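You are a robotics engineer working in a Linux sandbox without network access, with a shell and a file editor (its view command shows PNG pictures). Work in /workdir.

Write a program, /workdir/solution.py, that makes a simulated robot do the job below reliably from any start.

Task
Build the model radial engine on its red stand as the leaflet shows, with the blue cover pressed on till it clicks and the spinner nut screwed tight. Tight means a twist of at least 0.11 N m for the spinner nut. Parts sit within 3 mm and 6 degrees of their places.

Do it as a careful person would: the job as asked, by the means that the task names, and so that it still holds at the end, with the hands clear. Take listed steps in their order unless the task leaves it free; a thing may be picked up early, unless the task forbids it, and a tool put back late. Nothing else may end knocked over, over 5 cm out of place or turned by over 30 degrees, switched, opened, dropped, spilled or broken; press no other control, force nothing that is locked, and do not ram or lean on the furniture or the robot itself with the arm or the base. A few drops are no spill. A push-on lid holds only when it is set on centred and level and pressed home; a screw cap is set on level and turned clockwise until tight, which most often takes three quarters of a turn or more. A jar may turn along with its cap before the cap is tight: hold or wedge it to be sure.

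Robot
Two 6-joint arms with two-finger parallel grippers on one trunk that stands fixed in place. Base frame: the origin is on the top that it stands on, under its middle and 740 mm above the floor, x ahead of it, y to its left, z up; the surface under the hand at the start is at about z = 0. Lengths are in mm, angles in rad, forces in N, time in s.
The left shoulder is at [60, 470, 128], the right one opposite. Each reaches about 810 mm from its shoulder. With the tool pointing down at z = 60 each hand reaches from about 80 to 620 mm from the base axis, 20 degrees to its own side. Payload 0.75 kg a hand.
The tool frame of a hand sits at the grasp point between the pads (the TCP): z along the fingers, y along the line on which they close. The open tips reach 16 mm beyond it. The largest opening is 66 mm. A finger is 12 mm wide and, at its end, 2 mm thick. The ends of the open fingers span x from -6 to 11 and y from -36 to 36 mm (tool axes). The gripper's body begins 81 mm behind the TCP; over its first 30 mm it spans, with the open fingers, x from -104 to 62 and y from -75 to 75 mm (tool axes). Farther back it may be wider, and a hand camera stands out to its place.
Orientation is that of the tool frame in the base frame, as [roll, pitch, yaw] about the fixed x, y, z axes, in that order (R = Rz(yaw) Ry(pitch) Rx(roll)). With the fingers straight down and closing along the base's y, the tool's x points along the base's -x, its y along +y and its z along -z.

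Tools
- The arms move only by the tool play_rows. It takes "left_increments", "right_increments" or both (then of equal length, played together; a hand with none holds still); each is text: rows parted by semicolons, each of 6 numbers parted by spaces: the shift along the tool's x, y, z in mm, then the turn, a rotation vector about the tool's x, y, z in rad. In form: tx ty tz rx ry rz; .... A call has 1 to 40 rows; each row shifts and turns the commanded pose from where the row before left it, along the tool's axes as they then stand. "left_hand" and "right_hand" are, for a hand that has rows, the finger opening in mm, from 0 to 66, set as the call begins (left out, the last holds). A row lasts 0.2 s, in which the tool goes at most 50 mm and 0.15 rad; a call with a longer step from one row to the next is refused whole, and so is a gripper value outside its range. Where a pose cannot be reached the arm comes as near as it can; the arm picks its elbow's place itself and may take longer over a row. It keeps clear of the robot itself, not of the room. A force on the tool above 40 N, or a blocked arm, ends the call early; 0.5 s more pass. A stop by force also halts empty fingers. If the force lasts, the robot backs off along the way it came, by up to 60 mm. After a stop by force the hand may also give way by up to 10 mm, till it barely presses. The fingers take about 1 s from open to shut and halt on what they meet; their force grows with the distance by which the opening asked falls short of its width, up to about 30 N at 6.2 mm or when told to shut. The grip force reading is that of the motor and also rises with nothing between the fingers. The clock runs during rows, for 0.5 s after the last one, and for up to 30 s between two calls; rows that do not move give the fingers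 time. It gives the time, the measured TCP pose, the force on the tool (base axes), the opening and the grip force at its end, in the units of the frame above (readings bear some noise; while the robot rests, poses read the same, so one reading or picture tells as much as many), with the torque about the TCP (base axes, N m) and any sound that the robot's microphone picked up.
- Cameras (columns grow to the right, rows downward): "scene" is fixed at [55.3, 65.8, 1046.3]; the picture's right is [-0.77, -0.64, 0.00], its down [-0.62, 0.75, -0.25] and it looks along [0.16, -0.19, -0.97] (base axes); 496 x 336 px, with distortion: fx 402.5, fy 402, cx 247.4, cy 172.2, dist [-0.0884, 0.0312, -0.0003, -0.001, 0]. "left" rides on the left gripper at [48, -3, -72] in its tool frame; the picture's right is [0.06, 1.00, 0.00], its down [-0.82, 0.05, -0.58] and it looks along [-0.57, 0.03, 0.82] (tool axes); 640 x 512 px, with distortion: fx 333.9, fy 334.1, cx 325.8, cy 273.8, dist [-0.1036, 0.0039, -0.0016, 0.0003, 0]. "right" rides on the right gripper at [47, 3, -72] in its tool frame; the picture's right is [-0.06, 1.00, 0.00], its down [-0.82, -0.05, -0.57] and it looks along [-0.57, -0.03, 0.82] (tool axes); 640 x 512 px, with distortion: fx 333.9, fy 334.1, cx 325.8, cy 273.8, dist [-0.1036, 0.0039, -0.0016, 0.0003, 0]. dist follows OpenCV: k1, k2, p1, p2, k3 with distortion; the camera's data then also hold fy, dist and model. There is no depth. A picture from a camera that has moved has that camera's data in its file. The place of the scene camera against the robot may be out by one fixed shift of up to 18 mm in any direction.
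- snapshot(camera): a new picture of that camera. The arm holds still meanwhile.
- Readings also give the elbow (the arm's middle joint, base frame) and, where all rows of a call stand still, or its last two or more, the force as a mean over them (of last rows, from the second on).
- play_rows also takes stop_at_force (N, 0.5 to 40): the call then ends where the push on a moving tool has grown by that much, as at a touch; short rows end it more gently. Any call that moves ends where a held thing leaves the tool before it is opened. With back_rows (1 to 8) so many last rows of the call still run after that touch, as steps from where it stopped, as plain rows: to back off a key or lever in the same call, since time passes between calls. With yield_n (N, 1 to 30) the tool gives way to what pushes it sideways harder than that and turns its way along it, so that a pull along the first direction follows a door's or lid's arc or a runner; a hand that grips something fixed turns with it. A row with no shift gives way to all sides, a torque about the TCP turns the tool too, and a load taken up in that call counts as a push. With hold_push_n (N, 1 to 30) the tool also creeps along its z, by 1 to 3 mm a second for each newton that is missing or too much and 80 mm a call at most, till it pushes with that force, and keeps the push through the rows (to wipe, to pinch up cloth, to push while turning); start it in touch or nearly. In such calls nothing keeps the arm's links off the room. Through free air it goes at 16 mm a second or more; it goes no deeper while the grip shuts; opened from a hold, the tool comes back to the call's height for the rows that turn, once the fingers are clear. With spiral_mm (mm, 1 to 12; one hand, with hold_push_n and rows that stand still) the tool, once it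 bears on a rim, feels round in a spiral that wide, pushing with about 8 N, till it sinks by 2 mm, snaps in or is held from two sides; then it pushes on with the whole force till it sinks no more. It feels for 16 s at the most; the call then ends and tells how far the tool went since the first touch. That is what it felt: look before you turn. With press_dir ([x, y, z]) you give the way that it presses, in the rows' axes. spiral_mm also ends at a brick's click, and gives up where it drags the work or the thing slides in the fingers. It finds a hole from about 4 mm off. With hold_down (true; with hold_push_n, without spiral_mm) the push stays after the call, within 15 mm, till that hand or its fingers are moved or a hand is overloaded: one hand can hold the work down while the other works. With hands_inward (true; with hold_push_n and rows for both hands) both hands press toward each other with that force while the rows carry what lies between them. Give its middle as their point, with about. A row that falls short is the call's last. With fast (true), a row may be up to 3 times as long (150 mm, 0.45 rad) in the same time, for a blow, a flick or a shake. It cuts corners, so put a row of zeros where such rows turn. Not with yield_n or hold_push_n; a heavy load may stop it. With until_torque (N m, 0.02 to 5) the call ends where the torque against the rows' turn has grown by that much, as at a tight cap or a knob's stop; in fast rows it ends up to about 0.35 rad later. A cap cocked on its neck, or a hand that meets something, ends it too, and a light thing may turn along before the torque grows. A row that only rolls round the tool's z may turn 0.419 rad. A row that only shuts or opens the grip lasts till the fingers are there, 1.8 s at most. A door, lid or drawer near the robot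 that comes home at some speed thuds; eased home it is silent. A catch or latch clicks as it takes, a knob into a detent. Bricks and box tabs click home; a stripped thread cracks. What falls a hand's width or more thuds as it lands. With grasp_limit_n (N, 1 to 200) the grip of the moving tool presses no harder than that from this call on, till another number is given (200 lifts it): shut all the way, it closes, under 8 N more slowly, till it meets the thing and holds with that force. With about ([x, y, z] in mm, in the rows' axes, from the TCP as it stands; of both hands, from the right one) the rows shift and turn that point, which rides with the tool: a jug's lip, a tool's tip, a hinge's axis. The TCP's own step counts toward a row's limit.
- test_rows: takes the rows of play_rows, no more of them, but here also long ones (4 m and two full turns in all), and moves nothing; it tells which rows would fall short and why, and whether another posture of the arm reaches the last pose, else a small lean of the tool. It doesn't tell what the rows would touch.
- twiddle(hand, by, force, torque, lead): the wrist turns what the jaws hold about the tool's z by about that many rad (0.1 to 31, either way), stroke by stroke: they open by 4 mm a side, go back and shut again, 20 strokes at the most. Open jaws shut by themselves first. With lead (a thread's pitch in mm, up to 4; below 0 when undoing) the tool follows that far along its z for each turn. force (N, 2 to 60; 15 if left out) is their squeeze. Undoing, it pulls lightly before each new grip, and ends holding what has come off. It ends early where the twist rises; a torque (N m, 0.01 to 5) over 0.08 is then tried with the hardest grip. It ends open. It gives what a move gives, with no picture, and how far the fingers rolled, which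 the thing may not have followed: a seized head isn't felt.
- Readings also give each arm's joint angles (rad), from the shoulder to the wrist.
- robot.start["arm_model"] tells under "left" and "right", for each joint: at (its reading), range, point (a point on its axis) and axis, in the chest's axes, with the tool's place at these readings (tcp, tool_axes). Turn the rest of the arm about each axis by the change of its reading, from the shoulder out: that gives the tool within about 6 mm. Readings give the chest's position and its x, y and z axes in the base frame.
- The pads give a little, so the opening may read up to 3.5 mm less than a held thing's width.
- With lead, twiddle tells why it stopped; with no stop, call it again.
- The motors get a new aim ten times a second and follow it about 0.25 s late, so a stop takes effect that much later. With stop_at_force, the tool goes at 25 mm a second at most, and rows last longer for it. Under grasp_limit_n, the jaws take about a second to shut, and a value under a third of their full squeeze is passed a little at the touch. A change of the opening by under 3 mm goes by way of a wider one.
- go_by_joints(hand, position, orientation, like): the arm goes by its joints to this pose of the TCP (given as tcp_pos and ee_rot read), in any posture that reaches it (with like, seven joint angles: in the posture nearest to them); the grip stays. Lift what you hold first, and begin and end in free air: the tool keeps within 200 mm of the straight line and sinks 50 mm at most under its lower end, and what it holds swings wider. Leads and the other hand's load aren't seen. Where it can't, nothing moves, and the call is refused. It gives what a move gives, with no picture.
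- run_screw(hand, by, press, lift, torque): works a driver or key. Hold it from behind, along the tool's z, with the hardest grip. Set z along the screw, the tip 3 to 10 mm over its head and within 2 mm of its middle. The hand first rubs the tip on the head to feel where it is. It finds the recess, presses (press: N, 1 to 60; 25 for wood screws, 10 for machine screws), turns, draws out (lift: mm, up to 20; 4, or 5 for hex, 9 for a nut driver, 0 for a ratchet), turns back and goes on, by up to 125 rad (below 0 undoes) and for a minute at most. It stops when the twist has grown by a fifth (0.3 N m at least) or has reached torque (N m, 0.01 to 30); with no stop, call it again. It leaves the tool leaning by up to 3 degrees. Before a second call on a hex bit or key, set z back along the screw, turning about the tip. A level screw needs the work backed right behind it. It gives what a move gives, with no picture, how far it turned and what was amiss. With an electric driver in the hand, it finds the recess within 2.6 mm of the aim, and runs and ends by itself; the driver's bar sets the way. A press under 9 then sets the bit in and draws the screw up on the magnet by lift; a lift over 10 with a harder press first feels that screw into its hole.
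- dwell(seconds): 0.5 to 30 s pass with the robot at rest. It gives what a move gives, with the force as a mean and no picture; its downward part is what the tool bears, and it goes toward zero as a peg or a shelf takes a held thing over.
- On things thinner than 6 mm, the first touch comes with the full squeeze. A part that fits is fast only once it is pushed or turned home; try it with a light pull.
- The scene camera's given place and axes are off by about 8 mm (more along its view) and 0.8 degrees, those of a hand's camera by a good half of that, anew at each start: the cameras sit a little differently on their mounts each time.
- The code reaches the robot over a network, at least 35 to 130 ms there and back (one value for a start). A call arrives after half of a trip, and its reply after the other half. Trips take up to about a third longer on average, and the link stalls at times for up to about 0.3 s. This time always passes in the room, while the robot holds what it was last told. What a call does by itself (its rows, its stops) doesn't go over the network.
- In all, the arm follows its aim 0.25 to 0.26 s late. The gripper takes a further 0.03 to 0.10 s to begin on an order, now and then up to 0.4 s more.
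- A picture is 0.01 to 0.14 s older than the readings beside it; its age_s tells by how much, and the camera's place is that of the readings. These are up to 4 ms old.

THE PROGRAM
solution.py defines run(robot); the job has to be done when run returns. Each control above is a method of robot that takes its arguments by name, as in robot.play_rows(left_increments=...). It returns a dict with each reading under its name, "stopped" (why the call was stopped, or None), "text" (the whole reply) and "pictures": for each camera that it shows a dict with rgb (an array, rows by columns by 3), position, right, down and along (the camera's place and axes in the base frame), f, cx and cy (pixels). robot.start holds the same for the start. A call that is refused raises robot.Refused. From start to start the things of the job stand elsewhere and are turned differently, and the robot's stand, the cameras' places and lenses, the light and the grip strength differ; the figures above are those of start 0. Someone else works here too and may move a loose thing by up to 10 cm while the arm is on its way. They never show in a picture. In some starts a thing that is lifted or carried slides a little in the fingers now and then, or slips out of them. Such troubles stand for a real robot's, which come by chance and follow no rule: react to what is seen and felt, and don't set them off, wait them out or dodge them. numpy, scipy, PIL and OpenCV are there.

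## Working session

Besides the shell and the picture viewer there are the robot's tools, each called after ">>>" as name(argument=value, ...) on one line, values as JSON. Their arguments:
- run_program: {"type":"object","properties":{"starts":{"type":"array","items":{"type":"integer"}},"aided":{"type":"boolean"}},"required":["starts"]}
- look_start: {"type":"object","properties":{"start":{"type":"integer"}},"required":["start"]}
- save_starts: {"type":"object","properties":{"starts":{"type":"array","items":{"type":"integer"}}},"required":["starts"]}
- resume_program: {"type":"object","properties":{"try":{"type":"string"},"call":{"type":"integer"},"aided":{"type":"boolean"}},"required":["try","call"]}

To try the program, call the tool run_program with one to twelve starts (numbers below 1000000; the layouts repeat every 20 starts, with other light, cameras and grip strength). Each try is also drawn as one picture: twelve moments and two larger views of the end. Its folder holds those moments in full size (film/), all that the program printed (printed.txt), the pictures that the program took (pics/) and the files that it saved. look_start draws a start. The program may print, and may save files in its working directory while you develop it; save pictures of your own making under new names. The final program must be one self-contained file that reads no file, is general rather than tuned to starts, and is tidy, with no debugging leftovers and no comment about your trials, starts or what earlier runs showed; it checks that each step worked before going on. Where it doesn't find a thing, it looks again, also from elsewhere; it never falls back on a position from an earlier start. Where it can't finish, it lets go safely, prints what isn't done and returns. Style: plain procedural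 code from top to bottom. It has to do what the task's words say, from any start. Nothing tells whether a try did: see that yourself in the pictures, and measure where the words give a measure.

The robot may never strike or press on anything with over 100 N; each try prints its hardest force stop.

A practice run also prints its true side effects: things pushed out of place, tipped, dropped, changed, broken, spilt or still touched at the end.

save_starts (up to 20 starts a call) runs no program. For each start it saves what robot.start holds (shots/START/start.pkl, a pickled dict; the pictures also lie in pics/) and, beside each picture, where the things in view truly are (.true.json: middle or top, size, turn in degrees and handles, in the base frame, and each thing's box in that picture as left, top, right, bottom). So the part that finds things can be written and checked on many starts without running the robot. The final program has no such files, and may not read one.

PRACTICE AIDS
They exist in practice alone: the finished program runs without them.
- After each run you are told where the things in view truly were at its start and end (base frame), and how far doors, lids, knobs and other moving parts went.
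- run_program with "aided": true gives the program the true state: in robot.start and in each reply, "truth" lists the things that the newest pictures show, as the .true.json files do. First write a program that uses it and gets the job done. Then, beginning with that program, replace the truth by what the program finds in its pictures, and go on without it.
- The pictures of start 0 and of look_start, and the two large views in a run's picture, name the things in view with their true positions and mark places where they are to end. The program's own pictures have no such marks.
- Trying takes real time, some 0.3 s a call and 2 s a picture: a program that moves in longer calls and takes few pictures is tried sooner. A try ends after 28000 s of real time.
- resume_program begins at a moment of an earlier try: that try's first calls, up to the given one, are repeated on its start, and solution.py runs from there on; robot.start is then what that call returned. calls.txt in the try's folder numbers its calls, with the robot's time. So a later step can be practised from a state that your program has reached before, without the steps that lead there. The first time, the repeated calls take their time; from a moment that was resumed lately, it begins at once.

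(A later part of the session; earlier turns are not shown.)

>>> run_program(starts=[100,101,102,103,104,105,106,107,108,109], aided=true)

```text
start 100: the program ran to its end; ended at 1255 s after 796 calls; force stops 0; side effects: none; picture: runs/024_start100/film.png
truly, at the start (base frame, mm): exhaust ring middle [401.0, -246.0, 23.0], turned -90.0 degrees; finned cylinder middle [384.0, 71.0, 25.0], turned 124.0 degrees; finned cylinder middle [424.0, 163.0, 25.0], turned -12.0 degrees; finned cylinder middle [346.0, 149.0, 25.0], turned 76.0 degrees; finned cylinder middle [173.0, 22.0, 14.0], turned -78.0 degrees; finned cylinder middle [456.0, 100.0, 25.0], turned 46.0 degrees; finned cylinder middle [299.0, 50.0, 25.0], turned -177.0 degrees; finned cylinder middle [166.0, -124.0, 12.0], turned -90.0 degrees; ignition ring middle [289.0, -282.0, 23.0], turned -90.0 degrees; gear housing middle [194.0, -344.0, 15.0], turned 57.0 degrees; wooden propeller middle [185.0, 220.0, 12.0], turned -87.0 degrees; hub spacer middle [223.0, -178.0, 22.0], turned -90.0 degrees; blue cover middle [293.0, -186.0, 28.0], turned -90.0 degrees; spinner nut middle [223.0, -234.0, 30.0], turned -90.0 degrees; crankcase middle [373.0, -50.0, 73.0], turned -90.0 degrees; engine project board middle [335.0, -50.0, 13.0], turned -90.0 degrees
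truly, at the end (base frame, mm): exhaust ring middle [375.0, -49.0, 38.0], turned -58.0 degrees; finned cylinder middle [362.0, 3.0, 59.0], turned 103.0 degrees; finned cylinder middle [363.0, -102.0, 59.0], turned -103.0 degrees; finned cylinder middle [408.0, -8.0, 59.0], turned 51.0 degrees; finned cylinder middle [408.0, -91.0, 59.0], turned -51.0 degrees; finned cylinder middle [326.0, -26.0, 59.0], turned 154.0 degrees; finned cylinder middle [428.0, -49.0, 59.0], turned 0.0 degrees; finned cylinder middle [326.0, -73.0, 59.0], turned -154.0 degrees; ignition ring middle [375.0, -49.0, 78.0], turned -60.0 degrees; gear housing middle [375.0, -50.0, 96.0], turned -69.0 degrees; wooden propeller middle [375.0, -49.0, 113.0], turned 90.0 degrees; hub spacer middle [375.0, -49.0, 123.0], turned 134.0 degrees; blue cover middle [375.0, -50.0, 77.0], turned -63.0 degrees; spinner nut middle [375.0, -50.0, 139.0], turned -112.0 degrees; red tape gun middle [369.0, -606.0, 29.0], turned 10.0 degrees; address label middle [360.0, -790.0, 75.0], turned -90.0 degrees
Trying again: the gear housing is not on its seat
Trying again: the gear housing is not on its seat
Trying again: the gear housing is not on its seat

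start 101: the program ran to its end; ended at 956 s after 614 calls; force stops 0; side effects: none; picture: runs/024_start101/film.png
truly, at the start (base frame, mm): exhaust ring middle [401.0, -146.0, 23.0], turned -90.0 degrees; finned cylinder middle [154.0, 258.0, 14.0], turned -74.0 degrees; finned cylinder middle [372.0, 245.0, 26.0], turned 99.0 degrees; finned cylinder middle [172.0, 193.0, 18.0], turned -162.0 degrees; finned cylinder middle [240.0, 368.0, 14.0], turned -131.0 degrees; finned cylinder middle [462.0, 203.0, 25.0], turned -70.0 degrees; finned cylinder middle [372.0, 177.0, 25.0], turned 165.0 degrees; finned cylinder middle [472.0, 352.0, 14.0], turned -40.0 degrees; ignition ring middle [289.0, -182.0, 23.0], turned -90.0 degrees; gear housing middle [170.0, 45.0, 9.0], turned 40.0 degrees; wooden propeller middle [159.0, -127.0, 6.0], turned -87.0 degrees; hub spacer middle [223.0, -78.0, 22.0], turned -90.0 degrees; blue cover middle [293.0, -86.0, 28.0], turned -90.0 degrees; spinner nut middle [223.0, -134.0, 30.0], turned -90.0 degrees; crankcase middle [373.0, 50.0, 73.0], turned -90.0 degrees; engine project board middle [335.0, 50.0, 13.0], turned -90.0 degrees
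truly, at the end (base frame, mm): exhaust ring middle [373.0, 50.0, 38.0], turned -57.0 degrees; finned cylinder middle [407.0, 92.0, 59.0], turned 51.0 degrees; finned cylinder middle [362.0, 102.0, 59.0], turned 103.0 degrees; finned cylinder middle [406.0, 8.0, 59.0], turned -52.0 degrees; finned cylinder middle [427.0, 50.0, 59.0], turned 0.0 degrees; finned cylinder middle [361.0, -2.0, 59.0], turned -103.0 degrees; finned cylinder middle [325.0, 74.0, 59.0], turned 154.0 degrees; finned cylinder middle [325.0, 27.0, 59.0], turned -155.0 degrees; ignition ring middle [373.0, 50.0, 78.0], turned 65.0 degrees; gear housing middle [373.0, 50.0, 96.0], turned 135.0 degrees; wooden propeller middle [373.0, 50.0, 113.0], turned -90.0 degrees; hub spacer middle [373.0, 50.0, 123.0], turned -69.0 degrees; blue cover middle [373.0, 50.0, 77.0], turned -116.0 degrees; spinner nut middle [373.0, 50.0, 139.0], turned -127.0 degrees; red tape gun middle [369.0, -506.0, 29.0], turned 10.0 degrees; address label middle [360.0, -690.0, 75.0], turned -90.0 degrees
truly, parts that move: brown carton left top flap turns from 90 (shut) to 0 (open) degrees: 0 at the start, 0 to 0 on the way, 0 at the end

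start 102: the program ran to its end; ended at 947 s after 610 calls; force stops 0; side effects: none; picture: runs/024_start102/film.png
truly, at the start (base frame, mm): exhaust ring middle [401.0, -146.0, 23.0], turned -90.0 degrees; finned cylinder middle [185.0, 297.0, 21.0], turned -148.0 degrees; finned cylinder middle [361.0, 196.0, 25.0], turned -97.0 degrees; finned cylinder middle [156.0, 56.0, 14.0], turned 104.0 degrees; finned cylinder middle [153.0, 148.0, 14.0], turned -90.0 degrees; finned cylinder middle [498.0, 351.0, 14.0], turned -63.0 degrees; finned cylinder middle [255.0, 376.0, 14.0], turned -26.0 degrees; finned cylinder middle [396.0, 317.0, 25.0], turned -88.0 degrees; ignition ring middle [289.0, -182.0, 23.0], turned -90.0 degrees; gear housing middle [167.0, -45.0, 9.0], turned 172.0 degrees; wooden propeller middle [231.0, 98.0, 24.0], turned -90.0 degrees; hub spacer middle [223.0, -78.0, 22.0], turned -90.0 degrees; blue cover middle [192.0, -260.0, 16.0], turned -96.0 degrees; spinner nut middle [223.0, -134.0, 30.0], turned -90.0 degrees; crankcase middle [373.0, 50.0, 73.0], turned -90.0 degrees; engine project board middle [335.0, 50.0, 13.0], turned -90.0 degrees
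truly, at the end (base frame, mm): exhaust ring middle [373.0, 50.0, 38.0], turned 85.0 degrees; finned cylinder middle [325.0, 73.0, 59.0], turned 154.0 degrees; finned cylinder middle [361.0, -2.0, 59.0], turned -103.0 degrees; finned cylinder middle [407.0, 8.0, 59.0], turned -52.0 degrees; finned cylinder middle [362.0, 102.0, 59.0], turned 103.0 degrees; finned cylinder middle [325.0, 27.0, 59.0], turned -154.0 degrees; finned cylinder middle [407.0, 91.0, 59.0], turned 51.0 degrees; finned cylinder middle [427.0, 50.0, 59.0], turned 0.0 degrees; ignition ring middle [373.0, 50.0, 78.0], turned 110.0 degrees; gear housing middle [373.0, 50.0, 96.0], turned 123.0 degrees; wooden propeller middle [373.0, 50.0, 113.0], turned -90.0 degrees; hub spacer middle [373.0, 50.0, 123.0], turned -118.0 degrees; blue cover middle [373.0, 50.0, 77.0], turned 77.0 degrees; spinner nut middle [373.0, 50.0, 139.0], turned -99.0 degrees; red tape gun middle [369.0, -506.0, 29.0], turned 10.0 degrees; address label middle [360.0, -690.0, 75.0], turned -90.0 degrees

start 103: the program ran to its end; ended at 1094 s after 677 calls; force stops 0; side effects: none; picture: runs/024_start103/film.png
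truly, at the start (base frame, mm): exhaust ring middle [401.0, -196.0, 23.0], turned -90.0 degrees; finned cylinder middle [435.0, 140.0, 25.0], turned -15.0 degrees; finned cylinder middle [458.0, 333.0, 14.0], turned -87.0 degrees; finned cylinder middle [378.0, 246.0, 26.0], turned -134.0 degrees; finned cylinder middle [509.0, 267.0, 14.0], turned 12.0 degrees; finned cylinder middle [177.0, -31.0, 14.0], turned -100.0 degrees; finned cylinder middle [308.0, 168.0, 27.0], turned -35.0 degrees; finned cylinder middle [259.0, 310.0, 14.0], turned -123.0 degrees; ignition ring middle [289.0, -232.0, 23.0], turned -90.0 degrees; gear housing middle [161.0, -203.0, 9.0], turned 51.0 degrees; wooden propeller middle [188.0, 165.0, 13.0], turned -91.0 degrees; hub spacer middle [223.0, -128.0, 22.0], turned -90.0 degrees; blue cover middle [293.0, -136.0, 28.0], turned -90.0 degrees; spinner nut middle [223.0, -184.0, 30.0], turned -90.0 degrees; crankcase middle [373.0, 0.0, 73.0], turned -90.0 degrees; engine project board middle [335.0, 0.0, 13.0], turned -90.0 degrees
truly, at the end (base frame, mm): exhaust ring middle [373.0, 0.0, 38.0], turned 35.0 degrees; finned cylinder middle [361.0, -52.0, 59.0], turned -103.0 degrees; finned cylinder middle [407.0, -42.0, 59.0], turned -52.0 degrees; finned cylinder middle [362.0, 52.0, 59.0], turned 102.0 degrees; finned cylinder middle [325.0, 23.0, 59.0], turned 154.0 degrees; finned cylinder middle [325.0, -23.0, 59.0], turned -155.0 degrees; finned cylinder middle [407.0, 41.0, 59.0], turned 51.0 degrees; finned cylinder middle [427.0, -1.0, 59.0], turned 0.0 degrees; ignition ring middle [373.0, 0.0, 78.0], turned -79.0 degrees; gear housing middle [373.0, 0.0, 96.0], turned 159.0 degrees; wooden propeller middle [373.0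, -1.0, 113.0], turned 90.0 degrees; hub spacer middle [373.0, -1.0, 123.0], turned -38.0 degrees; blue cover middle [373.0, 0.0, 77.0], turned 28.0 degrees; spinner nut middle [373.0, 0.0, 139.0], turned 31.0 degrees; red tape gun middle [369.0, -556.0, 29.0], turned 10.0 degrees; address label middle [360.0, -740.0, 75.0], turned -90.0 degrees
Trying again: the hub spacer is not on its seat
Trying again: the fingers did not close on the hub spacer

start 104: the program ran to its end; ended at 1030 s after 669 calls; force stops 0; side effects: none; picture: runs/024_start104/film.png
truly, at the start (base frame, mm): exhaust ring middle [351.0, -246.0, 23.0], turned -90.0 degrees; finned cylinder middle [415.0, 181.0, 25.0], turned -115.0 degrees; finned cylinder middle [385.0, 276.0, 14.0], turned 87.0 degrees; finned cylinder middle [320.0, 180.0, 25.0], turned -84.0 degrees; finned cylinder middle [171.0, -107.0, 25.0], turned 158.0 degrees; finned cylinder middle [292.0, 113.0, 25.0], turned 165.0 degrees; finned cylinder middle [321.0, 274.0, 14.0], turned -161.0 degrees; finned cylinder middle [476.0, 211.0, 14.0], turned -93.0 degrees; ignition ring middle [239.0, -282.0, 23.0], turned -90.0 degrees; gear housing middle [99.0, -112.0, 9.0], turned 99.0 degrees; wooden propeller middle [135.0, 74.0, 12.0], turned -90.0 degrees; hub spacer middle [173.0, -178.0, 22.0], turned -90.0 degrees; blue cover middle [243.0, -186.0, 28.0], turned -90.0 degrees; spinner nut middle [173.0, -234.0, 30.0], turned -90.0 degrees; crankcase middle [323.0, -50.0, 73.0], turned -90.0 degrees; engine project board middle [285.0, -50.0, 13.0], turned -90.0 degrees
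truly, at the end (base frame, mm): exhaust ring middle [323.0, -50.0, 38.0], turned 123.0 degrees; finned cylinder middle [311.0, -102.0, 59.0], turned -103.0 degrees; finned cylinder middle [311.0, 2.0, 59.0], turned 103.0 degrees; finned cylinder middle [357.0, -9.0, 59.0], turned 51.0 degrees; finned cylinder middle [377.0, -50.0, 59.0], turned 0.0 degrees; finned cylinder middle [275.0, -27.0, 59.0], turned 154.0 degrees; finned cylinder middle [356.0, -92.0, 59.0], turned -52.0 degrees; finned cylinder middle [275.0, -73.0, 59.0], turned -154.0 degrees; ignition ring middle [323.0, -50.0, 78.0], turned 49.0 degrees; gear housing middle [323.0, -50.0, 96.0], turned 27.0 degrees; wooden propeller middle [323.0, -50.0, 113.0], turned -90.0 degrees; hub spacer middle [323.0, -50.0, 123.0], turned 164.0 degrees; blue cover middle [323.0, -50.0, 77.0], turned 10.0 degrees; spinner nut middle [323.0, -50.0, 139.0], turned -175.0 degrees; red tape gun middle [319.0, -606.0, 29.0], turned 10.0 degrees; address label middle [310.0, -790.0, 75.0], turned -90.0 degrees
truly, parts that move: brown carton left top flap turns from 90 (shut) to 0 (open) degrees: 0 at the start, 0 to 0 on the way, 0 at the end

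start 105: the program ran to its end; ended at 1024 s after 640 calls; force stops 0; side effects: none; picture: runs/024_start105/film.png
truly, at the start (base frame, mm): exhaust ring middle [351.0, -196.0, 23.0], turned -90.0 degrees; finned cylinder middle [462.0, 261.0, 14.0], turned 161.0 degrees; finned cylinder middle [126.0, 264.0, 14.0], turned -105.0 degrees; finned cylinder middle [359.0, 328.0, 14.0], turned 97.0 degrees; finned cylinder middle [221.0, 313.0, 12.0], turned 177.0 degrees; finned cylinder middle [358.0, 189.0, 25.0], turned 45.0 degrees; finned cylinder middle [119.0, 154.0, 14.0], turned 116.0 degrees; finned cylinder middle [280.0, 182.0, 25.0], turned 77.0 degrees; ignition ring middle [239.0, -232.0, 23.0], turned -90.0 degrees; gear housing middle [116.0, -300.0, 9.0], turned 66.0 degrees; wooden propeller middle [181.0, 48.0, 24.0], turned -90.0 degrees; hub spacer middle [173.0, -128.0, 22.0], turned -90.0 degrees; blue cover middle [108.0, -155.0, 10.0], turned 98.0 degrees; spinner nut middle [173.0, -184.0, 30.0], turned -90.0 degrees; crankcase middle [323.0, 0.0, 73.0], turned -90.0 degrees; engine project board middle [285.0, 0.0, 13.0], turned -90.0 degrees
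truly, at the end (base frame, mm): exhaust ring middle [326.0, -4.0, 38.0], turned 37.0 degrees; finned cylinder middle [319.0, 49.0, 59.0], turned 98.0 degrees; finned cylinder middle [309.0, -55.0, 59.0], turned -108.0 degrees; finned cylinder middle [355.0, -49.0, 59.0], turned -57.0 degrees; finned cylinder middle [276.0, -23.0, 59.0], turned -160.0 degrees; finned cylinder middle [379.0, -10.0, 59.0], turned -5.0 degrees; finned cylinder middle [280.0, 23.0, 59.0], turned 149.0 degrees; finned cylinder middle [363.0, 34.0, 59.0], turned 46.0 degrees; ignition ring middle [326.0, -5.0, 78.0], turned -80.0 degrees; gear housing middle [326.0, -4.0, 96.0], turned 111.0 degrees; wooden propeller middle [326.0, -4.0, 113.0], turned 84.0 degrees; hub spacer middle [326.0, -4.0, 123.0], turned -8.0 degrees; blue cover middle [326.0, -4.0, 77.0], turned 34.0 degrees; spinner nut middle [326.0, -4.0, 139.0], turned 9.0 degrees; red tape gun middle [319.0, -556.0, 29.0], turned 10.0 degrees; address label middle [310.0, -740.0, 75.0], turned -90.0 degrees
Trying again: the fingers did not get round the finned cylinder
Trying again: the fingers did not get round the finned cylinder
Trying again: the fingers did not get round the finned cylinder
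Trying again: the left arm was stopped on its way
Trying again: the fingers did not get round the finned cylinder
Trying again: the fingers did not get round the finned cylinder

start 106: the program ran to its end; ended at 954 s after 629 calls; force stops 0; side effects: none; picture: runs/024_start106/film.png
truly, at the start (base frame, mm): exhaust ring middle [401.0, -146.0, 23.0], turned -90.0 degrees; finned cylinder middle [161.0, 230.0, 14.0], turned -11.0 degrees; finned cylinder middle [427.0, 184.0, 25.0], turned 167.0 degrees; finned cylinder middle [317.0, 209.0, 25.0], turned 73.0 degrees; finned cylinder middle [217.0, 353.0, 18.0], turned 119.0 degrees; finned cylinder middle [467.0, 375.0, 14.0], turned 162.0 degrees; finned cylinder middle [172.0, 142.0, 14.0], turned -102.0 degrees; finned cylinder middle [348.0, 367.0, 14.0], turned 28.0 degrees; ignition ring middle [289.0, -182.0, 23.0], turned -90.0 degrees; gear housing middle [175.0, -48.0, 9.0], turned 135.0 degrees; wooden propeller middle [231.0, 98.0, 24.0], turned -90.0 degrees; hub spacer middle [223.0, -78.0, 22.0], turned -90.0 degrees; blue cover middle [309.0, -264.0, 10.0], turned 53.0 degrees; spinner nut middle [223.0, -134.0, 30.0], turned -90.0 degrees; crankcase middle [373.0, 50.0, 73.0], turned -90.0 degrees; engine project board middle [335.0, 50.0, 13.0], turned -90.0 degrees
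truly, at the end (base frame, mm): exhaust ring middle [371.0, 50.0, 38.0], turned -80.0 degrees; finned cylinder middle [358.0, -2.0, 59.0], turned -104.0 degrees; finned cylinder middle [361.0, 102.0, 59.0], turned 101.0 degrees; finned cylinder middle [425.0, 49.0, 59.0], turned -2.0 degrees; finned cylinder middle [404.0, 7.0, 59.0], turned -53.0 degrees; finned cylinder middle [324.0, 75.0, 59.0], turned 153.0 degrees; finned cylinder middle [323.0, 28.0, 59.0], turned -156.0 degrees; finned cylinder middle [406.0, 91.0, 59.0], turned 50.0 degrees; ignition ring middle [372.0, 50.0, 78.0], turned 140.0 degrees; gear housing middle [371.0, 50.0, 96.0], turned 155.0 degrees; wooden propeller middle [371.0, 50.0, 113.0], turned 88.0 degrees; hub spacer middle [371.0, 50.0, 123.0], turned -20.0 degrees; blue cover middle [371.0, 50.0, 77.0], turned -73.0 degrees; spinner nut middle [371.0, 50.0, 139.0], turned -106.0 degrees; red tape gun middle [369.0, -506.0, 29.0], turned 10.0 degrees; address label middle [360.0, -690.0, 75.0], turned -90.0 degrees
truly, parts that move: brown carton left top flap turns from 90 (shut) to 0 (open) degrees: 0 at the start, 0 to 0 on the way, 0 at the end

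start 107: the program ran to its end; ended at 1309 s after 873 calls; force stops 2, the hardest at 48 N; side effects: none; picture: runs/024_start107/film.png
truly, at the start (base frame, mm): exhaust ring middle [401.0, -146.0, 23.0], turned -90.0 degrees; finned cylinder middle [369.0, 341.0, 21.0], turned 110.0 degrees; finned cylinder middle [314.0, 208.0, 26.0], turned -37.0 degrees; finned cylinder middle [189.0, 346.0, 14.0], turned 40.0 degrees; finned cylinder middle [381.0, 150.0, 25.0], turned -4.0 degrees; finned cylinder middle [159.0, 169.0, 14.0], turned 16.0 degrees; finned cylinder middle [518.0, 321.0, 14.0], turned -178.0 degrees; finned cylinder middle [457.0, 189.0, 25.0], turned -90.0 degrees; ignition ring middle [289.0, -182.0, 23.0], turned -90.0 degrees; gear housing middle [159.0, 81.0, 9.0], turned 51.0 degrees; wooden propeller middle [231.0, 98.0, 24.0], turned -90.0 degrees; hub spacer middle [223.0, -78.0, 22.0], turned -90.0 degrees; blue cover middle [360.0, -269.0, 10.0], turned -130.0 degrees; spinner nut middle [223.0, -134.0, 30.0], turned -90.0 degrees; crankcase middle [373.0, 50.0, 73.0], turned -90.0 degrees; engine project board middle [335.0, 50.0, 13.0], turned -90.0 degrees
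truly, at the end (base frame, mm): exhaust ring middle [370.0, 178.0, 38.0], turned 55.0 degrees; finned cylinder middle [412.0, 145.0, 59.0], turned -37.0 degrees; finned cylinder middle [392.0, 226.0, 60.0], turned 66.0 degrees; finned cylinder middle [317.0, 188.0, 60.0], turned 169.0 degrees; finned cylinder middle [329.0, 143.0, 59.0], turned -140.0 degrees; finned cylinder middle [422.0, 191.0, 60.0], turned 14.0 degrees; finned cylinder middle [371.0, 124.0, 59.0], turned -89.0 degrees; finned cylinder middle [345.0, 225.0, 60.0], turned 117.0 degrees; ignition ring middle [370.0, 178.0, 79.0], turned 156.0 degrees; gear housing middle [370.0, 177.0, 97.0], turned 60.0 degrees; wooden propeller middle [370.0, 177.0, 114.0], turned 27.0 degrees; blue cover middle [370.0, 177.0, 78.0], turned 129.0 degrees; spinner nut middle [370.0, 177.0, 146.0], turned -152.0 degrees; red tape gun middle [369.0, -506.0, 29.0], turned 10.0 degrees; crankcase middle [370.0, 177.0, 73.0], turned -76.0 degrees; address label middle [360.0, -690.0, 75.0], turned -90.0 degrees
Trying again: the exhaust ring has shifted
Trying again: the finned cylinder is not on its seat
While clearing up: the spinner nut slipped out of the fingers
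Trying again: the spinner nut does not go in
Trying again: the spinner nut is nowhere to be seen
Trying again: no hand can take the spinner nut as it lies
Trying again: no hand can take the spinner nut as it lies
Trying again: the spinner nut is nowhere to be seen
Trying again: no hand can take the spinner nut as it lies
Trying again: no hand can take the spinner nut as it lies
Not done: the spinner nut is nowhere to be seen

start 108: the program ran to its end; ended at 913 s after 542 calls; force stops 0; side effects: none; picture: runs/024_start108/film.png
truly, at the start (base frame, mm): exhaust ring middle [351.0, -146.0, 23.0], turned -90.0 degrees; finned cylinder middle [240.0, 208.0, 26.0], turned -73.0 degrees; finned cylinder middle [301.0, 172.0, 25.0], turned -140.0 degrees; finned cylinder middle [191.0, 286.0, 25.0], turned 120.0 degrees; finned cylinder middle [103.0, 121.0, 14.0], turned -78.0 degrees; finned cylinder middle [329.0, 291.0, 25.0], turned 167.0 degrees; finned cylinder middle [202.0, 367.0, 14.0], turned -26.0 degrees; finned cylinder middle [122.0, 275.0, 14.0], turned -107.0 degrees; ignition ring middle [239.0, -182.0, 23.0], turned -90.0 degrees; gear housing middle [144.0, -269.0, 9.0], turned -133.0 degrees; wooden propeller middle [181.0, 98.0, 24.0], turned -90.0 degrees; hub spacer middle [173.0, -78.0, 22.0], turned -90.0 degrees; blue cover middle [243.0, -86.0, 28.0], turned -90.0 degrees; spinner nut middle [173.0, -134.0, 30.0], turned -90.0 degrees; crankcase middle [323.0, 50.0, 73.0], turned -90.0 degrees; engine project board middle [285.0, 50.0, 13.0], turned -90.0 degrees
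truly, at the end (base frame, mm): exhaust ring middle [323.0, 50.0, 38.0], turned 126.0 degrees; finned cylinder middle [311.0, -2.0, 59.0], turned -103.0 degrees; finned cylinder middle [356.0, 8.0, 59.0], turned -51.0 degrees; finned cylinder middle [275.0, 73.0, 59.0], turned 154.0 degrees; finned cylinder middle [357.0, 92.0, 59.0], turned 51.0 degrees; finned cylinder middle [311.0, 102.0, 59.0], turned 103.0 degrees; finned cylinder middle [377.0, 50.0, 59.0], turned 0.0 degrees; finned cylinder middle [275.0, 27.0, 59.0], turned -154.0 degrees; ignition ring middle [323.0, 50.0, 78.0], turned 121.0 degrees; gear housing middle [323.0, 50.0, 96.0], turned 63.0 degrees; wooden propeller middle [181.0, 98.0, 24.0], turned -90.0 degrees; hub spacer middle [173.0, -78.0, 22.0], turned -90.0 degrees; blue cover middle [323.0, 50.0, 77.0], turned -86.0 degrees; spinner nut middle [173.0, -134.0, 30.0], turned -90.0 degrees; red tape gun middle [319.0, -506.0, 29.0], turned 10.0 degrees; address label middle [310.0, -690.0, 75.0], turned -90.0 degrees
Trying again: the gear housing is not on its seat
Trying again: the gear housing slipped out of the fingers
Trying again: no hand can take the gear housing as it lies
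Trying again: no hand can take the gear housing as it lies
Trying again: no hand can take the gear housing as it lies
Trying again: no hand can take the gear housing as it lies
Trying again: no hand can take the gear housing as it lies
Not done: the gear housing is nowhere to be seen

start 109: the program ran to its end; ended at 976 s after 655 calls; force stops 0; side effects: none; picture: runs/024_start109/film.png
truly, at the start (base frame, mm): exhaust ring middle [401.0, -146.0, 23.0], turned -90.0 degrees; finned cylinder middle [242.0, 364.0, 14.0], turned -106.0 degrees; finned cylinder middle [381.0, 370.0, 14.0], turned -60.0 degrees; finned cylinder middle [262.0, 116.0, 25.0], turned 84.0 degrees; finned cylinder middle [219.0, 248.0, 25.0], turned -80.0 degrees; finned cylinder middle [428.0, 164.0, 25.0], turned 88.0 degrees; finned cylinder middle [181.0, 358.0, 14.0], turned -109.0 degrees; finned cylinder middle [152.0, 239.0, 14.0], turned -88.0 degrees; ignition ring middle [289.0, -182.0, 23.0], turned -90.0 degrees; gear housing middle [259.0, -258.0, 9.0], turned -158.0 degrees; wooden propeller middle [136.0, 65.0, 6.0], turned -71.0 degrees; hub spacer middle [223.0, -78.0, 22.0], turned -90.0 degrees; blue cover middle [142.0, -168.0, 10.0], turned -167.0 degrees; spinner nut middle [223.0, -134.0, 30.0], turned -90.0 degrees; crankcase middle [373.0, 50.0, 73.0], turned -90.0 degrees; engine project board middle [335.0, 50.0, 13.0], turned -90.0 degrees
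truly, at the end (base frame, mm): exhaust ring middle [374.0, 50.0, 38.0], turned -59.0 degrees; finned cylinder middle [427.0, 51.0, 59.0], turned 0.0 degrees; finned cylinder middle [362.0, -2.0, 59.0], turned -103.0 degrees; finned cylinder middle [407.0, 92.0, 59.0], turned 52.0 degrees; finned cylinder middle [326.0, 74.0, 59.0], turned 155.0 degrees; finned cylinder middle [407.0, 9.0, 59.0], turned -51.0 degrees; finned cylinder middle [326.0, 27.0, 59.0], turned -154.0 degrees; finned cylinder middle [362.0, 103.0, 59.0], turned 103.0 degrees; ignition ring middle [374.0, 51.0, 78.0], turned 137.0 degrees; gear housing middle [374.0, 51.0, 96.0], turned 59.0 degrees; wooden propeller middle [374.0, 51.0, 113.0], turned 90.0 degrees; hub spacer middle [374.0, 51.0, 123.0], turned -22.0 degrees; blue cover middle [374.0, 50.0, 77.0], turned 32.0 degrees; spinner nut middle [374.0, 50.0, 139.0], turned -62.0 degrees; red tape gun middle [369.0, -506.0, 29.0], turned 10.0 degrees; address label middle [360.0, -690.0, 75.0], turned -90.0 degrees
Trying again: the finned cylinder is not on its seat
```

```bash
cd /workdir; for s in 100 101 102 103 104 105 106 107 108 109; do echo == $s; grep -E "TROUBLE|GIVEN|END|REFUSED|WIDE|SLID|reply" runs/024_start$s/dbg.txt | grep -v "heard" | cut -c1-170 | head -24; done
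```

```text
== 100
[312  514]    in hand SLID (0.5 0.2 -1.3 | -3.1 4.3 -1.0) 0.60 0.82 [0.48 0.54] w 55.9 T:+3 -1 -1 z47 y-90 t90 E1 0 0
[333  555]    in hand SLID (-0.3 0.0 3.4 | -0.9 12.6 -0.4) 0.48 0.78 [0.32 0.43] w 22.0 T:+2 +0 -0 z56 y27 t12 E1 0 0
[421  696]    in hand SLID (-1.0 -0.1 0.9 | 1.7 -1.0 -0.1) 0.66 0.92 [0.59 0.64 0.64] w 43.3 T:+3 +0 +0 z60 y-90 t1 E1 0 0
[481  785] TROUBLE the gear housing is not on its seat
[494  804]    in hand SLIDSLID (-3.4 0.1 2.4 | -0.8 -6.1 -0.1) 0.56 0.92 [0.39 0.4  0.54] w 30.8 T:+1 +1 -2 z149 y-142 t0 E2 1 0
[517  834] TROUBLE the gear housing is not on its seat
[558  891] TROUBLE the gear housing is not on its seat
[796 1255] END cpu 91
== 101
[61  115]    WIDE (0.4 0.5 0.2 | -0.0 -0.1 -0.2) (0.3 0.5 0.2 | -0.0 -0.1 -0.1) 0.37 0.37
[614  956] END cpu 68
== 102
[63  111]    WIDE (0.1 0.5 0.4 | 0.0 0.1 0.3) (0.2 0.5 0.4 | 0.0 0.1 -0.2) 0.34 0.35
[68  117]    WIDE (0.1 0.5 0.4 | 0.0 0.1 0.1) (0.1 0.5 0.4 | 0.0 0.1 -0.0) 0.33 0.31
[232  373]    in hand SLID (-0.3 0.1 0.2 | 1.5 -0.6 0.2) 0.58 0.79 [0.47 0.52] w 22.1 T:-0 -1 +0 z58 y-147 t19
[610  946] END cpu 70
== 103
[64  128]    WIDE (0.3 0.1 0.4 | -0.0 0.0 0.1) (0.3 0.2 0.4 | -0.0 0.0 1.1) 0.35 0.35
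[73  138]    WIDE (0.3 0.2 0.5 | 0.0 0.0 1.4) (0.3 0.2 0.5 | -0.0 0.0 1.4) 0.35 0.34
[510  820] TROUBLE the hub spacer is not on its seat
[517  840] TROUBLE the fingers did not close on the hub spacer
[542  888]    in hand SLIDSLID (0.6 -0.1 1.0 | 0.7 5.6 -0.1) 0.60 0.96 [0.45 0.46 0.59] w 21.6 T:-1 -0 -2 z129 y-37 t5 E0 0 0
[677 1094] END cpu 83
== 104
[66  127]    WIDE (0.2 0.5 0.3 | 0.0 0.0 -0.8) (0.2 0.5 0.3 | 0.0 0.0 -0.8) 0.37 0.38
[72  134]    WIDE (0.2 0.6 0.3 | -0.0 0.0 -0.6) (0.2 0.6 0.3 | -0.0 0.0 -0.7) 0.36 0.36
[669 1030] END cpu 73
== 105
[56  111]    in hand SLID (-4.8 -0.5 -0.3 | 0.3 -0.3 1.8) 0.71 0.84 [0.24 0.65] w 8.2 T:-0 -0 +0 z54 y-96 t0 E0 0 0
[63  132]    WIDE (0.4 0.1 0.2 | -0.1 0.0 -0.6) (0.3 0.0 0.3 | -0.1 0.0 0.9) 0.38 0.38
[67  137]    WIDE (0.4 0.2 0.1 | -0.0 0.0 -0.8) (0.3 0.1 0.3 | -0.0 -0.0 1.2) 0.35 0.34
[248  420]    reply play_rows None {'left hand out of reach, approached as far as the arm can': "row 2 (row 2: the arm would meet the robot's body; short by 3.0 mm and 0.
[248  420] REFUSED it found no way there; nothing moved
[249  421]    reply play_rows None {'left hand out of reach, approached as far as the arm can': "row 1 (row 1: the arm would meet the robot's body; short by 20.0 mm and 0
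[249  421] TROUBLE the fingers did not get round the finned cylinder
[255  434]    reply play_rows None {'left hand out of reach, approached as far as the arm can': "row 1 (row 1: the arm would meet the robot's body; short by 7.0 mm and 0.
[255  434] REFUSED it found no way there; nothing moved
[256  435]    reply play_rows None {'left hand out of reach, approached as far as the arm can': "row 1 (row 1: the arm would meet the robot's body; short by 15.0 mm and 0
[257  436]    reply play_rows None {'left hand out of reach, approached as far as the arm can': "row 1 (row 1: the arm would meet the robot's body; short by 5.0 mm and 0.
[257  436] REFUSED it found no way there; nothing moved
[258  436]    reply play_rows None {'left hand out of reach, approached as far as the arm can': "row 1 (row 1: the arm would meet the robot's body; short by 34.0 mm and 0
[258  436] TROUBLE the fingers did not get round the finned cylinder
[264  449]    reply play_rows None {'left hand out of reach, approached as far as the arm can': "row 2 (row 2: the arm would meet the robot's body; short by 4.0 mm and 0.
[264  449] REFUSED it found no way there; nothing moved
[265  450]    reply play_rows None {'left hand out of reach, approached as far as the arm can': "row 1 (row 1: the arm would meet the robot's body; short by 23.0 mm and 0
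[265  450] TROUBLE the fingers did not get round the finned cylinder
[268  460]    reply play_rows None {'left hand out of reach, approached as far as the arm can': "row 29 (row 29: the arm would meet the robot's body; short by 8.0 mm and 
[270  461]    reply play_rows None {'left hand out of reach, approached as far as the arm can': "row 1 (row 1: the arm would meet the robot's body; short by 11.0 mm and 0
[272  463]    reply play_rows None {'left hand out of reach, approached as far as the arm can': "row 1 (row 1: the arm would meet the robot's body; short by 10.0 mm and 0
[272  463] TROUBLE the left arm was stopped on its way
[279  476]    reply play_rows None {'left hand out of reach, approached as far as the arm can': "row 1 (row 1: the arm would meet the robot's body; short by 4.0 mm and 0.
[279  476] REFUSED it found no way there; nothing moved
== 106
[119  185]    in hand SLID (-0.5 -0.2 -0.4 | 1.3 1.5 1.2) 0.55 0.78 [0.43 0.49] w 22.2 T:-0 -0 -0 z51 y28 t1 E0 0 0
[180  287]    in hand SLID (0.6 0.3 0.7 | 10.9 3.1 0.8) 0.57 0.85 [0.31 0.52] w 21.8 T:+0 +0 -1 z87 y102 t14 E0 0 0
[187  295]    in hand SLID (-0.1 -0.4 1.2 | 3.7 4.0 0.6) 0.59 0.87 [0.49 0.55] w 21.8 T:-0 +1 -1 z72 y103 t5 E0 0 0
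[405  642]    in hand SLID (0.4 0.1 3.6 | -1.5 0.2 -0.5) 0.65 0.77 [0.49 0.57] w 24.6 T:-0 -1 -1 z148 y90 t0 E0 0 0
[629  954] END cpu 67
== 107
[45   76] TROUBLE the exhaust ring has shifted
[64  111]    WIDE (0.3 0.7 -0.0 | 0.0 -0.0 -0.1) (0.4 0.7 -0.0 | 0.0 -0.0 -0.1) 0.38 0.39
[72  119]    WIDE (0.3 0.7 -0.0 | -0.0 -0.0 0.0) (0.3 0.7 -0.0 | -0.0 -0.0 0.0) 0.37 0.37
[120  182] TROUBLE the finned cylinder is not on its seat
[608  910]    in hand SLID (-2.8 0.1 -1.6 | -0.2 0.1 0.2) 0.64 0.93 [0.36 0.62 0.67] w 24.7 T:-0 -1 -2 z145 y-71 t0 E0 -1 0
[702 1020] TROUBLE the spinner nut does not go in
[704 1030]    reply play_rows stopped in row 29 (left hand): the force on the tool passed its limit at 48 N (the readings are from after the stop); the commanded pose is 
[705 1030]    reply go_by_joints None {'stops so far': '1, the hardest at 48 N'}
[706 1032]    reply play_rows stopped in row 5 (left hand): the force on the tool passed its limit at 40 N (the readings are from after the stop); the commanded pose is n
[707 1033]    reply go_by_joints None {'stops so far': '2, the hardest at 48 N'}
[708 1035]    reply play_rows stopped in row 6 (left hand): the held thing left the tool; the commanded pose is now the measured one {'stops so far': '2, the hardest at 4
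[709 1036]    reply go_by_joints None {'stops so far': '2, the hardest at 48 N'}
[710 1038]    reply play_rows None {'stops so far': '2, the hardest at 48 N'}
[711 1039]    reply dwell None {'stops so far': '2, the hardest at 48 N'}
[713 1042]    reply play_rows None {'stops so far': '2, the hardest at 48 N'}
[714 1043]    reply dwell None {'stops so far': '2, the hardest at 48 N'}
[716 1046]    reply play_rows None {'stops so far': '2, the hardest at 48 N'}
[717 1047]    reply dwell None {'stops so far': '2, the hardest at 48 N'}
[719 1051]    reply play_rows None {'stops so far': '2, the hardest at 48 N'}
[720 1052]    reply dwell None {'stops so far': '2, the hardest at 48 N'}
[722 1057]    reply play_rows None {'stops so far': '2, the hardest at 48 N'}
[723 1058]    reply dwell None {'stops so far': '2, the hardest at 48 N'}
[725 1061]    reply play_rows None {'stops so far': '2, the hardest at 48 N'}
[726 1062]    reply dwell None {'stops so far': '2, the hardest at 48 N'}
== 108
[63  121]    WIDE (0.2 0.5 0.3 | 0.0 -0.0 -0.6) (0.2 0.5 0.3 | -0.0 -0.0 -0.6) 0.36 0.36
[67  126]    WIDE (0.1 0.6 0.3 | -0.0 0.0 -0.4) (0.1 0.6 0.3 | -0.0 0.0 -0.4) 0.35 0.35
[229  395]    in hand SLID (0.7 0.3 0.8 | 4.3 6.0 -0.3) 0.54 0.85 [0.31 0.49] w 21.6 T:-1 +0 -0 z84 y155 t7 E0 0 0
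[372  613] TROUBLE the gear housing is not on its seat
[408  659] TROUBLE the gear housing slipped out of the fingers
[445  728] TROUBLE no hand can take the gear housing as it lies
[451  739] TROUBLE no hand can take the gear housing as it lies
[457  748] TROUBLE no hand can take the gear housing as it lies
[471  777] TROUBLE no hand can take the gear housing as it lies
[500  834] TROUBLE no hand can take the gear housing as it lies
[540  905] TROUBLE the gear housing is nowhere to be seen
[540  905] GIVEN UP the gear housing is nowhere to be seen
[542  913] END cpu 98
== 109
[61  107]    WIDE (0.2 0.5 -0.0 | -0.0 -0.0 -0.1) (0.2 0.5 0.0 | -0.0 -0.0 -0.1) 0.36 0.37
[68  115]    WIDE (-0.1 0.5 0.1 | -0.1 0.0 0.2) (-0.0 0.5 0.0 | -0.1 0.0 0.2) 0.33 0.33
[104  171] TROUBLE the finned cylinder is not on its seat
[303  454]    in hand SLID (0.1 -0.0 -0.6 | 1.3 1.1 0.9) 0.57 0.83 [0.48 0.52] w 22.1 T:+0 -0 -1 z71 y-154 t4 E1 0 0
[346  520]    in hand SLID (-1.5 -0.0 -0.9 | 0.1 -4.0 0.1) 0.56 0.76 [0.35 0.49 0.52] w 30.2 T:+0 +0 -1 z114 y30 t6 E1 0 0
[655  976] END cpu 70
```

View /workdir/runs/024_start102/film.png

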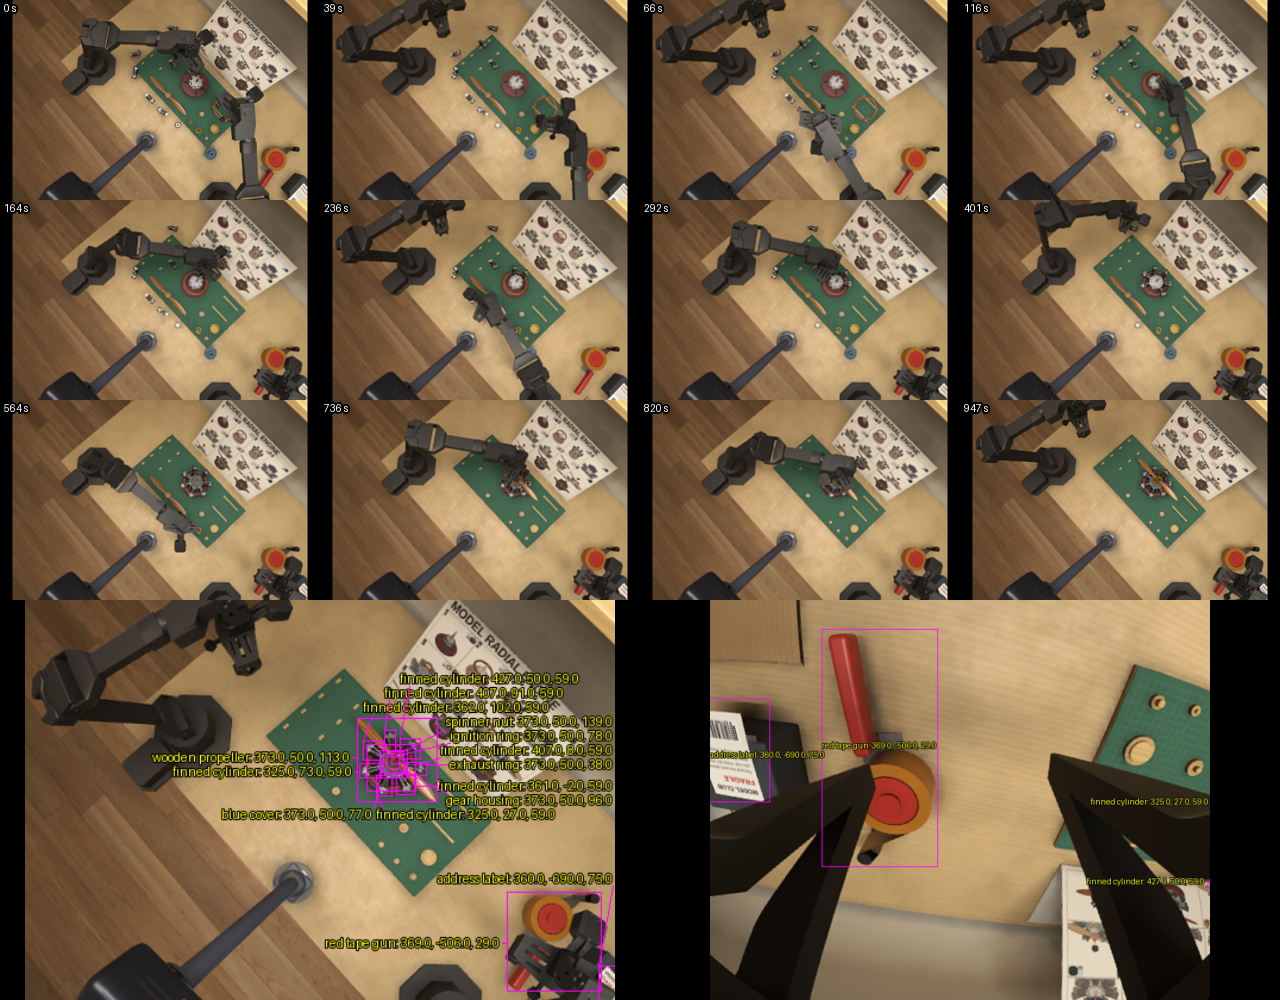

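```bash
cd /workdir; awk -F'[][ ]+' '$2>=596 && $2<=712' runs/024_start107/dbg.txt | grep -v "reply" | cut -c1-175 | head -90
```

```text
[596  893]    lined up 1 [-0.22  0.36]
[596  893]    over gate [-0.54 -0.27  6.93]
[597  896]    by arm [-0.13 -0.42  1.02]
[598  897]    by arm [-0.13 -0.42  1.02]
[600  898]    in hand  (-1.7 0.1 -1.0 | 0.1 0.1 0.1) 0.64 0.92 [0.61 0.61 0.68] w 24.7 T:-0 -0 -2 z145 y-71 t0 E0 0 0
[600  898]    engine (-0.0 -0.3 0.3 | -0.2 0.1 0.1) 0.57 616 grid [ 0.35  0.89  0.24 -0.17  0.15  0.06]
[600  898]    gate 2 [-0.22  0.17  1.01]
[603  904]    in hand  (-1.7 0.1 -1.1 | -0.2 0.1 0.1) 0.65 0.91 [0.62 0.62 0.68] w 24.7 T:+0 -0 -1 z151 y-71 t1 E0 0 0
[603  904]    engine (-0.1 -0.4 0.3 | -0.2 0.1 0.1) 0.58 611 grid [ 0.42  0.9   0.22 -0.16  0.22 -0.01]
[604  905]    lined up 1 [-0.02 -0.24]
[604  905]    over gate [-0.02 -0.59  7.35]
[605  908]    by arm [-0.07 -0.77  0.96]
[606  909]    by arm [ 0.02 -0.88  0.97]
[608  910]    in hand SLID (-2.8 0.1 -1.6 | -0.2 0.1 0.2) 0.64 0.93 [0.36 0.62 0.67] w 24.7 T:-0 -1 -2 z145 y-71 t0 E0 -1 0
[608  910]    engine (0.1 -0.5 0.6 | -0.2 0.0 0.1) 0.56 610 grid [ 0.42  0.69  0.3  -0.16  0.17 -0.01]
[608  910]    gate 2 [-0.19  0.12  0.92]
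[611  916]    in hand  (-0.0 0.0 0.1 | -0.4 0.1 0.1) 0.63 0.94 [0.61 0.61 0.67] w 24.7 T:-0 -1 -2 z145 y-72 t0 E0 -1 0
[611  916]    engine (-0.1 -0.5 0.5 | -0.2 0.1 -0.0) 0.56 610 grid [ 0.46  0.52  0.11 -0.11  0.24 -0.05]
[617  921]    lined up 3 [-0.32 -0.06]
[617  921]    over gate [1.02 0.52 5.05]
[618  924]    by arm [ 1.61 -0.97  1.76]
[619  925]    by arm [ 1.72 -1.16  1.65]
[621  926]    in hand  (-0.0 -0.0 0.1 | 0.0 0.1 0.1) 0.65 0.90 [0.62 0.62 0.67] w 24.7 T:+0 -1 -2 z146 y-71 t0 E0 -1 0
[621  926]    engine (-0.1 -0.4 0.3 | -0.2 0.0 -0.1) 0.56 616 grid [ 0.19  0.74  0.36 -0.16  0.13 -0.04]
[621  926]    gate 2 [ 1.84 -1.31  2.07]
[624  932]    in hand  (0.0 -0.0 0.2 | -0.1 0.2 0.1) 0.64 0.89 [0.61 0.61 0.67] w 24.7 T:+1 -1 -2 z153 y-71 t1 E0 -1 0
[624  932]    engine (-0.1 -0.5 0.5 | -0.2 0.0 -0.1) 0.57 609 grid [ 0.09  0.71  0.36 -0.21  0.16 -0.  ]
[626  934]    lined up 1 [-0.16 -0.29]
[626  934]    over gate [-0.51  1.81  5.15]
[627  937]    by arm [-0.25  0.05  0.76]
[628  938]    by arm [-0.25  0.05  0.76]
[630  939]    in hand  (0.0 0.1 -0.1 | -0.7 0.0 0.0) 0.62 0.93 [0.6  0.6  0.65] w 24.7 T:-0 -1 -2 z145 y-71 t0 E0 -1 0
[630  939]    engine (-0.0 -0.4 0.3 | -0.2 0.1 -0.0) 0.55 615 grid [ 0.26  0.88  0.4  -0.16  0.16  0.02]
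[630  939]    gate 2 [-0.38  0.19  1.23]
[633  944]    in hand  (0.1 0.1 -0.1 | -0.8 0.0 0.0) 0.64 0.86 [0.59 0.59 0.65] w 24.7 T:+0 -1 -1 z153 y-71 t1 E0 -1 0
[633  944]    engine (-0.1 -0.4 0.5 | -0.2 0.0 -0.0) 0.57 606 grid [ 0.03  0.79  0.   -0.2   0.18 -0.03]
[643  953]    lined up 8 [0.54 0.18]
[643  953]    over gate [-1.83 -0.37  4.98]
[644  955]    by arm [-0.35 -0.26  0.97]
[645  957]    by arm [-0.4  -0.28  0.89]
[647  958]    in hand  (-0.1 0.1 0.0 | -0.6 0.1 0.1) 0.66 0.89 [0.62 0.62 0.67] w 24.7 T:-0 -1 -2 z145 y-72 t0 E0 -1 0
[647  958]    engine (0.1 -0.5 0.4 | -0.2 0.1 -0.1) 0.56 603 grid [ 0.37  0.86  0.21 -0.12  0.18 -0.04]
[647  958]    gate 2 [-0.19  0.01  1.01]
[650  963]    in hand  (-0.1 0.1 -0.0 | -0.7 0.1 0.1) 0.66 0.89 [0.62 0.62 0.65] w 24.7 T:+0 -0 -2 z152 y-72 t1 E0 -1 0
[650  963]    engine (0.0 -0.6 0.5 | -0.2 0.0 -0.1) 0.57 606 grid [ 0.3   1.02  0.14 -0.21  0.22 -0.04]
[656  969]    lined up 5 [-0.35  0.16]
[656  969]    over gate [-0.22 -1.23  5.51]
[657  971]    by arm [-0.11 -2.17  2.03]
[658  972]    by arm [ 0.01 -2.42  2.04]
[660  974]    in hand  (-0.1 -0.0 -0.0 | -0.2 -0.0 0.2) 0.64 0.89 [0.61 0.61 0.64] w 24.7 T:+1 -1 -2 z146 y-72 t1 E0 -1 0
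[660  974]    engine (-0.0 -0.5 0.3 | -0.2 0.1 -0.1) 0.55 601 grid [ 0.23  0.83  0.12 -0.08  0.15 -0.02]
[660  974]    gate 2 [ 0.16 -2.39  2.17]
[663  979]    in hand  (-0.1 0.0 -0.0 | -0.4 0.0 0.1) 0.65 0.88 [0.61 0.61 0.64] w 24.7 T:+0 -1 -1 z152 y-72 t1 E0 -1 0
[663  979]    engine (-0.0 -0.5 0.3 | -0.2 0.0 -0.1) 0.57 598 grid [ 0.22  0.74  0.19 -0.22  0.15  0.01]
[677  990]    lined up 13 [-1.03 -0.54]
[677  990]    over gate [ 0.28 -1.05  8.73]
[678  993]    by arm [ 0.01 -0.73  1.13]
[679  994]    by arm [-0.04 -0.81  1.04]
[681  996]    in hand  (-0.6 -0.0 -0.0 | -0.3 0.1 0.1) 0.63 0.92 [0.6  0.61 0.66] w 24.7 T:+1 -1 -2 z145 y-72 t0 E1 -1 0
[681  996]    engine (0.0 -0.6 0.4 | -0.2 0.1 -0.1) 0.56 608 grid [ 0.16  1.15  0.33 -0.17  0.11  0.09]
[681  996]    gate 2 [-0.13  0.11  0.99]
[684 1001]    in hand  (-0.5 0.1 -0.1 | -0.8 0.1 -0.1) 0.63 0.92 [0.6  0.61 0.65] w 24.6 T:+1 -0 -2 z150 y-72 t0 E1 -1 0
[684 1001]    engine (-0.0 -0.6 0.5 | -0.2 0.1 -0.1) 0.57 614 grid [ 0.18  0.77  0.17 -0.18  0.24 -0.01]
[695 1010]    lined up 11 [0.39 0.21]
[695 1010]    over gate [0.97 0.53 8.57]
[696 1013]    by arm [-0.12 -0.06  0.71]
[697 1014]    by arm [-0.07 -0.12  0.72]
[699 1015]    in hand  (-0.7 0.1 -0.2 | -0.6 0.2 0.0) 0.65 0.94 [0.63 0.63 0.68] w 24.7 T:+1 -1 -2 z145 y-72 t0 E1 -1 0
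[699 1015]    engine (0.5 -0.3 0.5 | -0.2 -0.0 -0.1) 0.56 599 grid [ 0.28  0.98  0.5  -0.16  0.15  0.05]
[699 1015]    gate 2 [-0.21 -0.    1.  ]
[702 1020]    in hand  (-0.7 0.1 -0.1 | -0.7 0.2 0.1) 0.65 0.92 [0.62 0.63 0.68] w 24.7 T:+1 -1 -2 z145 y-73 t0 E1 -1 0
[702 1020]    engine (0.5 -0.3 0.6 | -0.3 0.0 -0.2) 0.56 608 grid [ 0.27  0.93  0.33 -0.15  0.2   0.01]
[702 1020] TROUBLE the spinner nut does not go in
```

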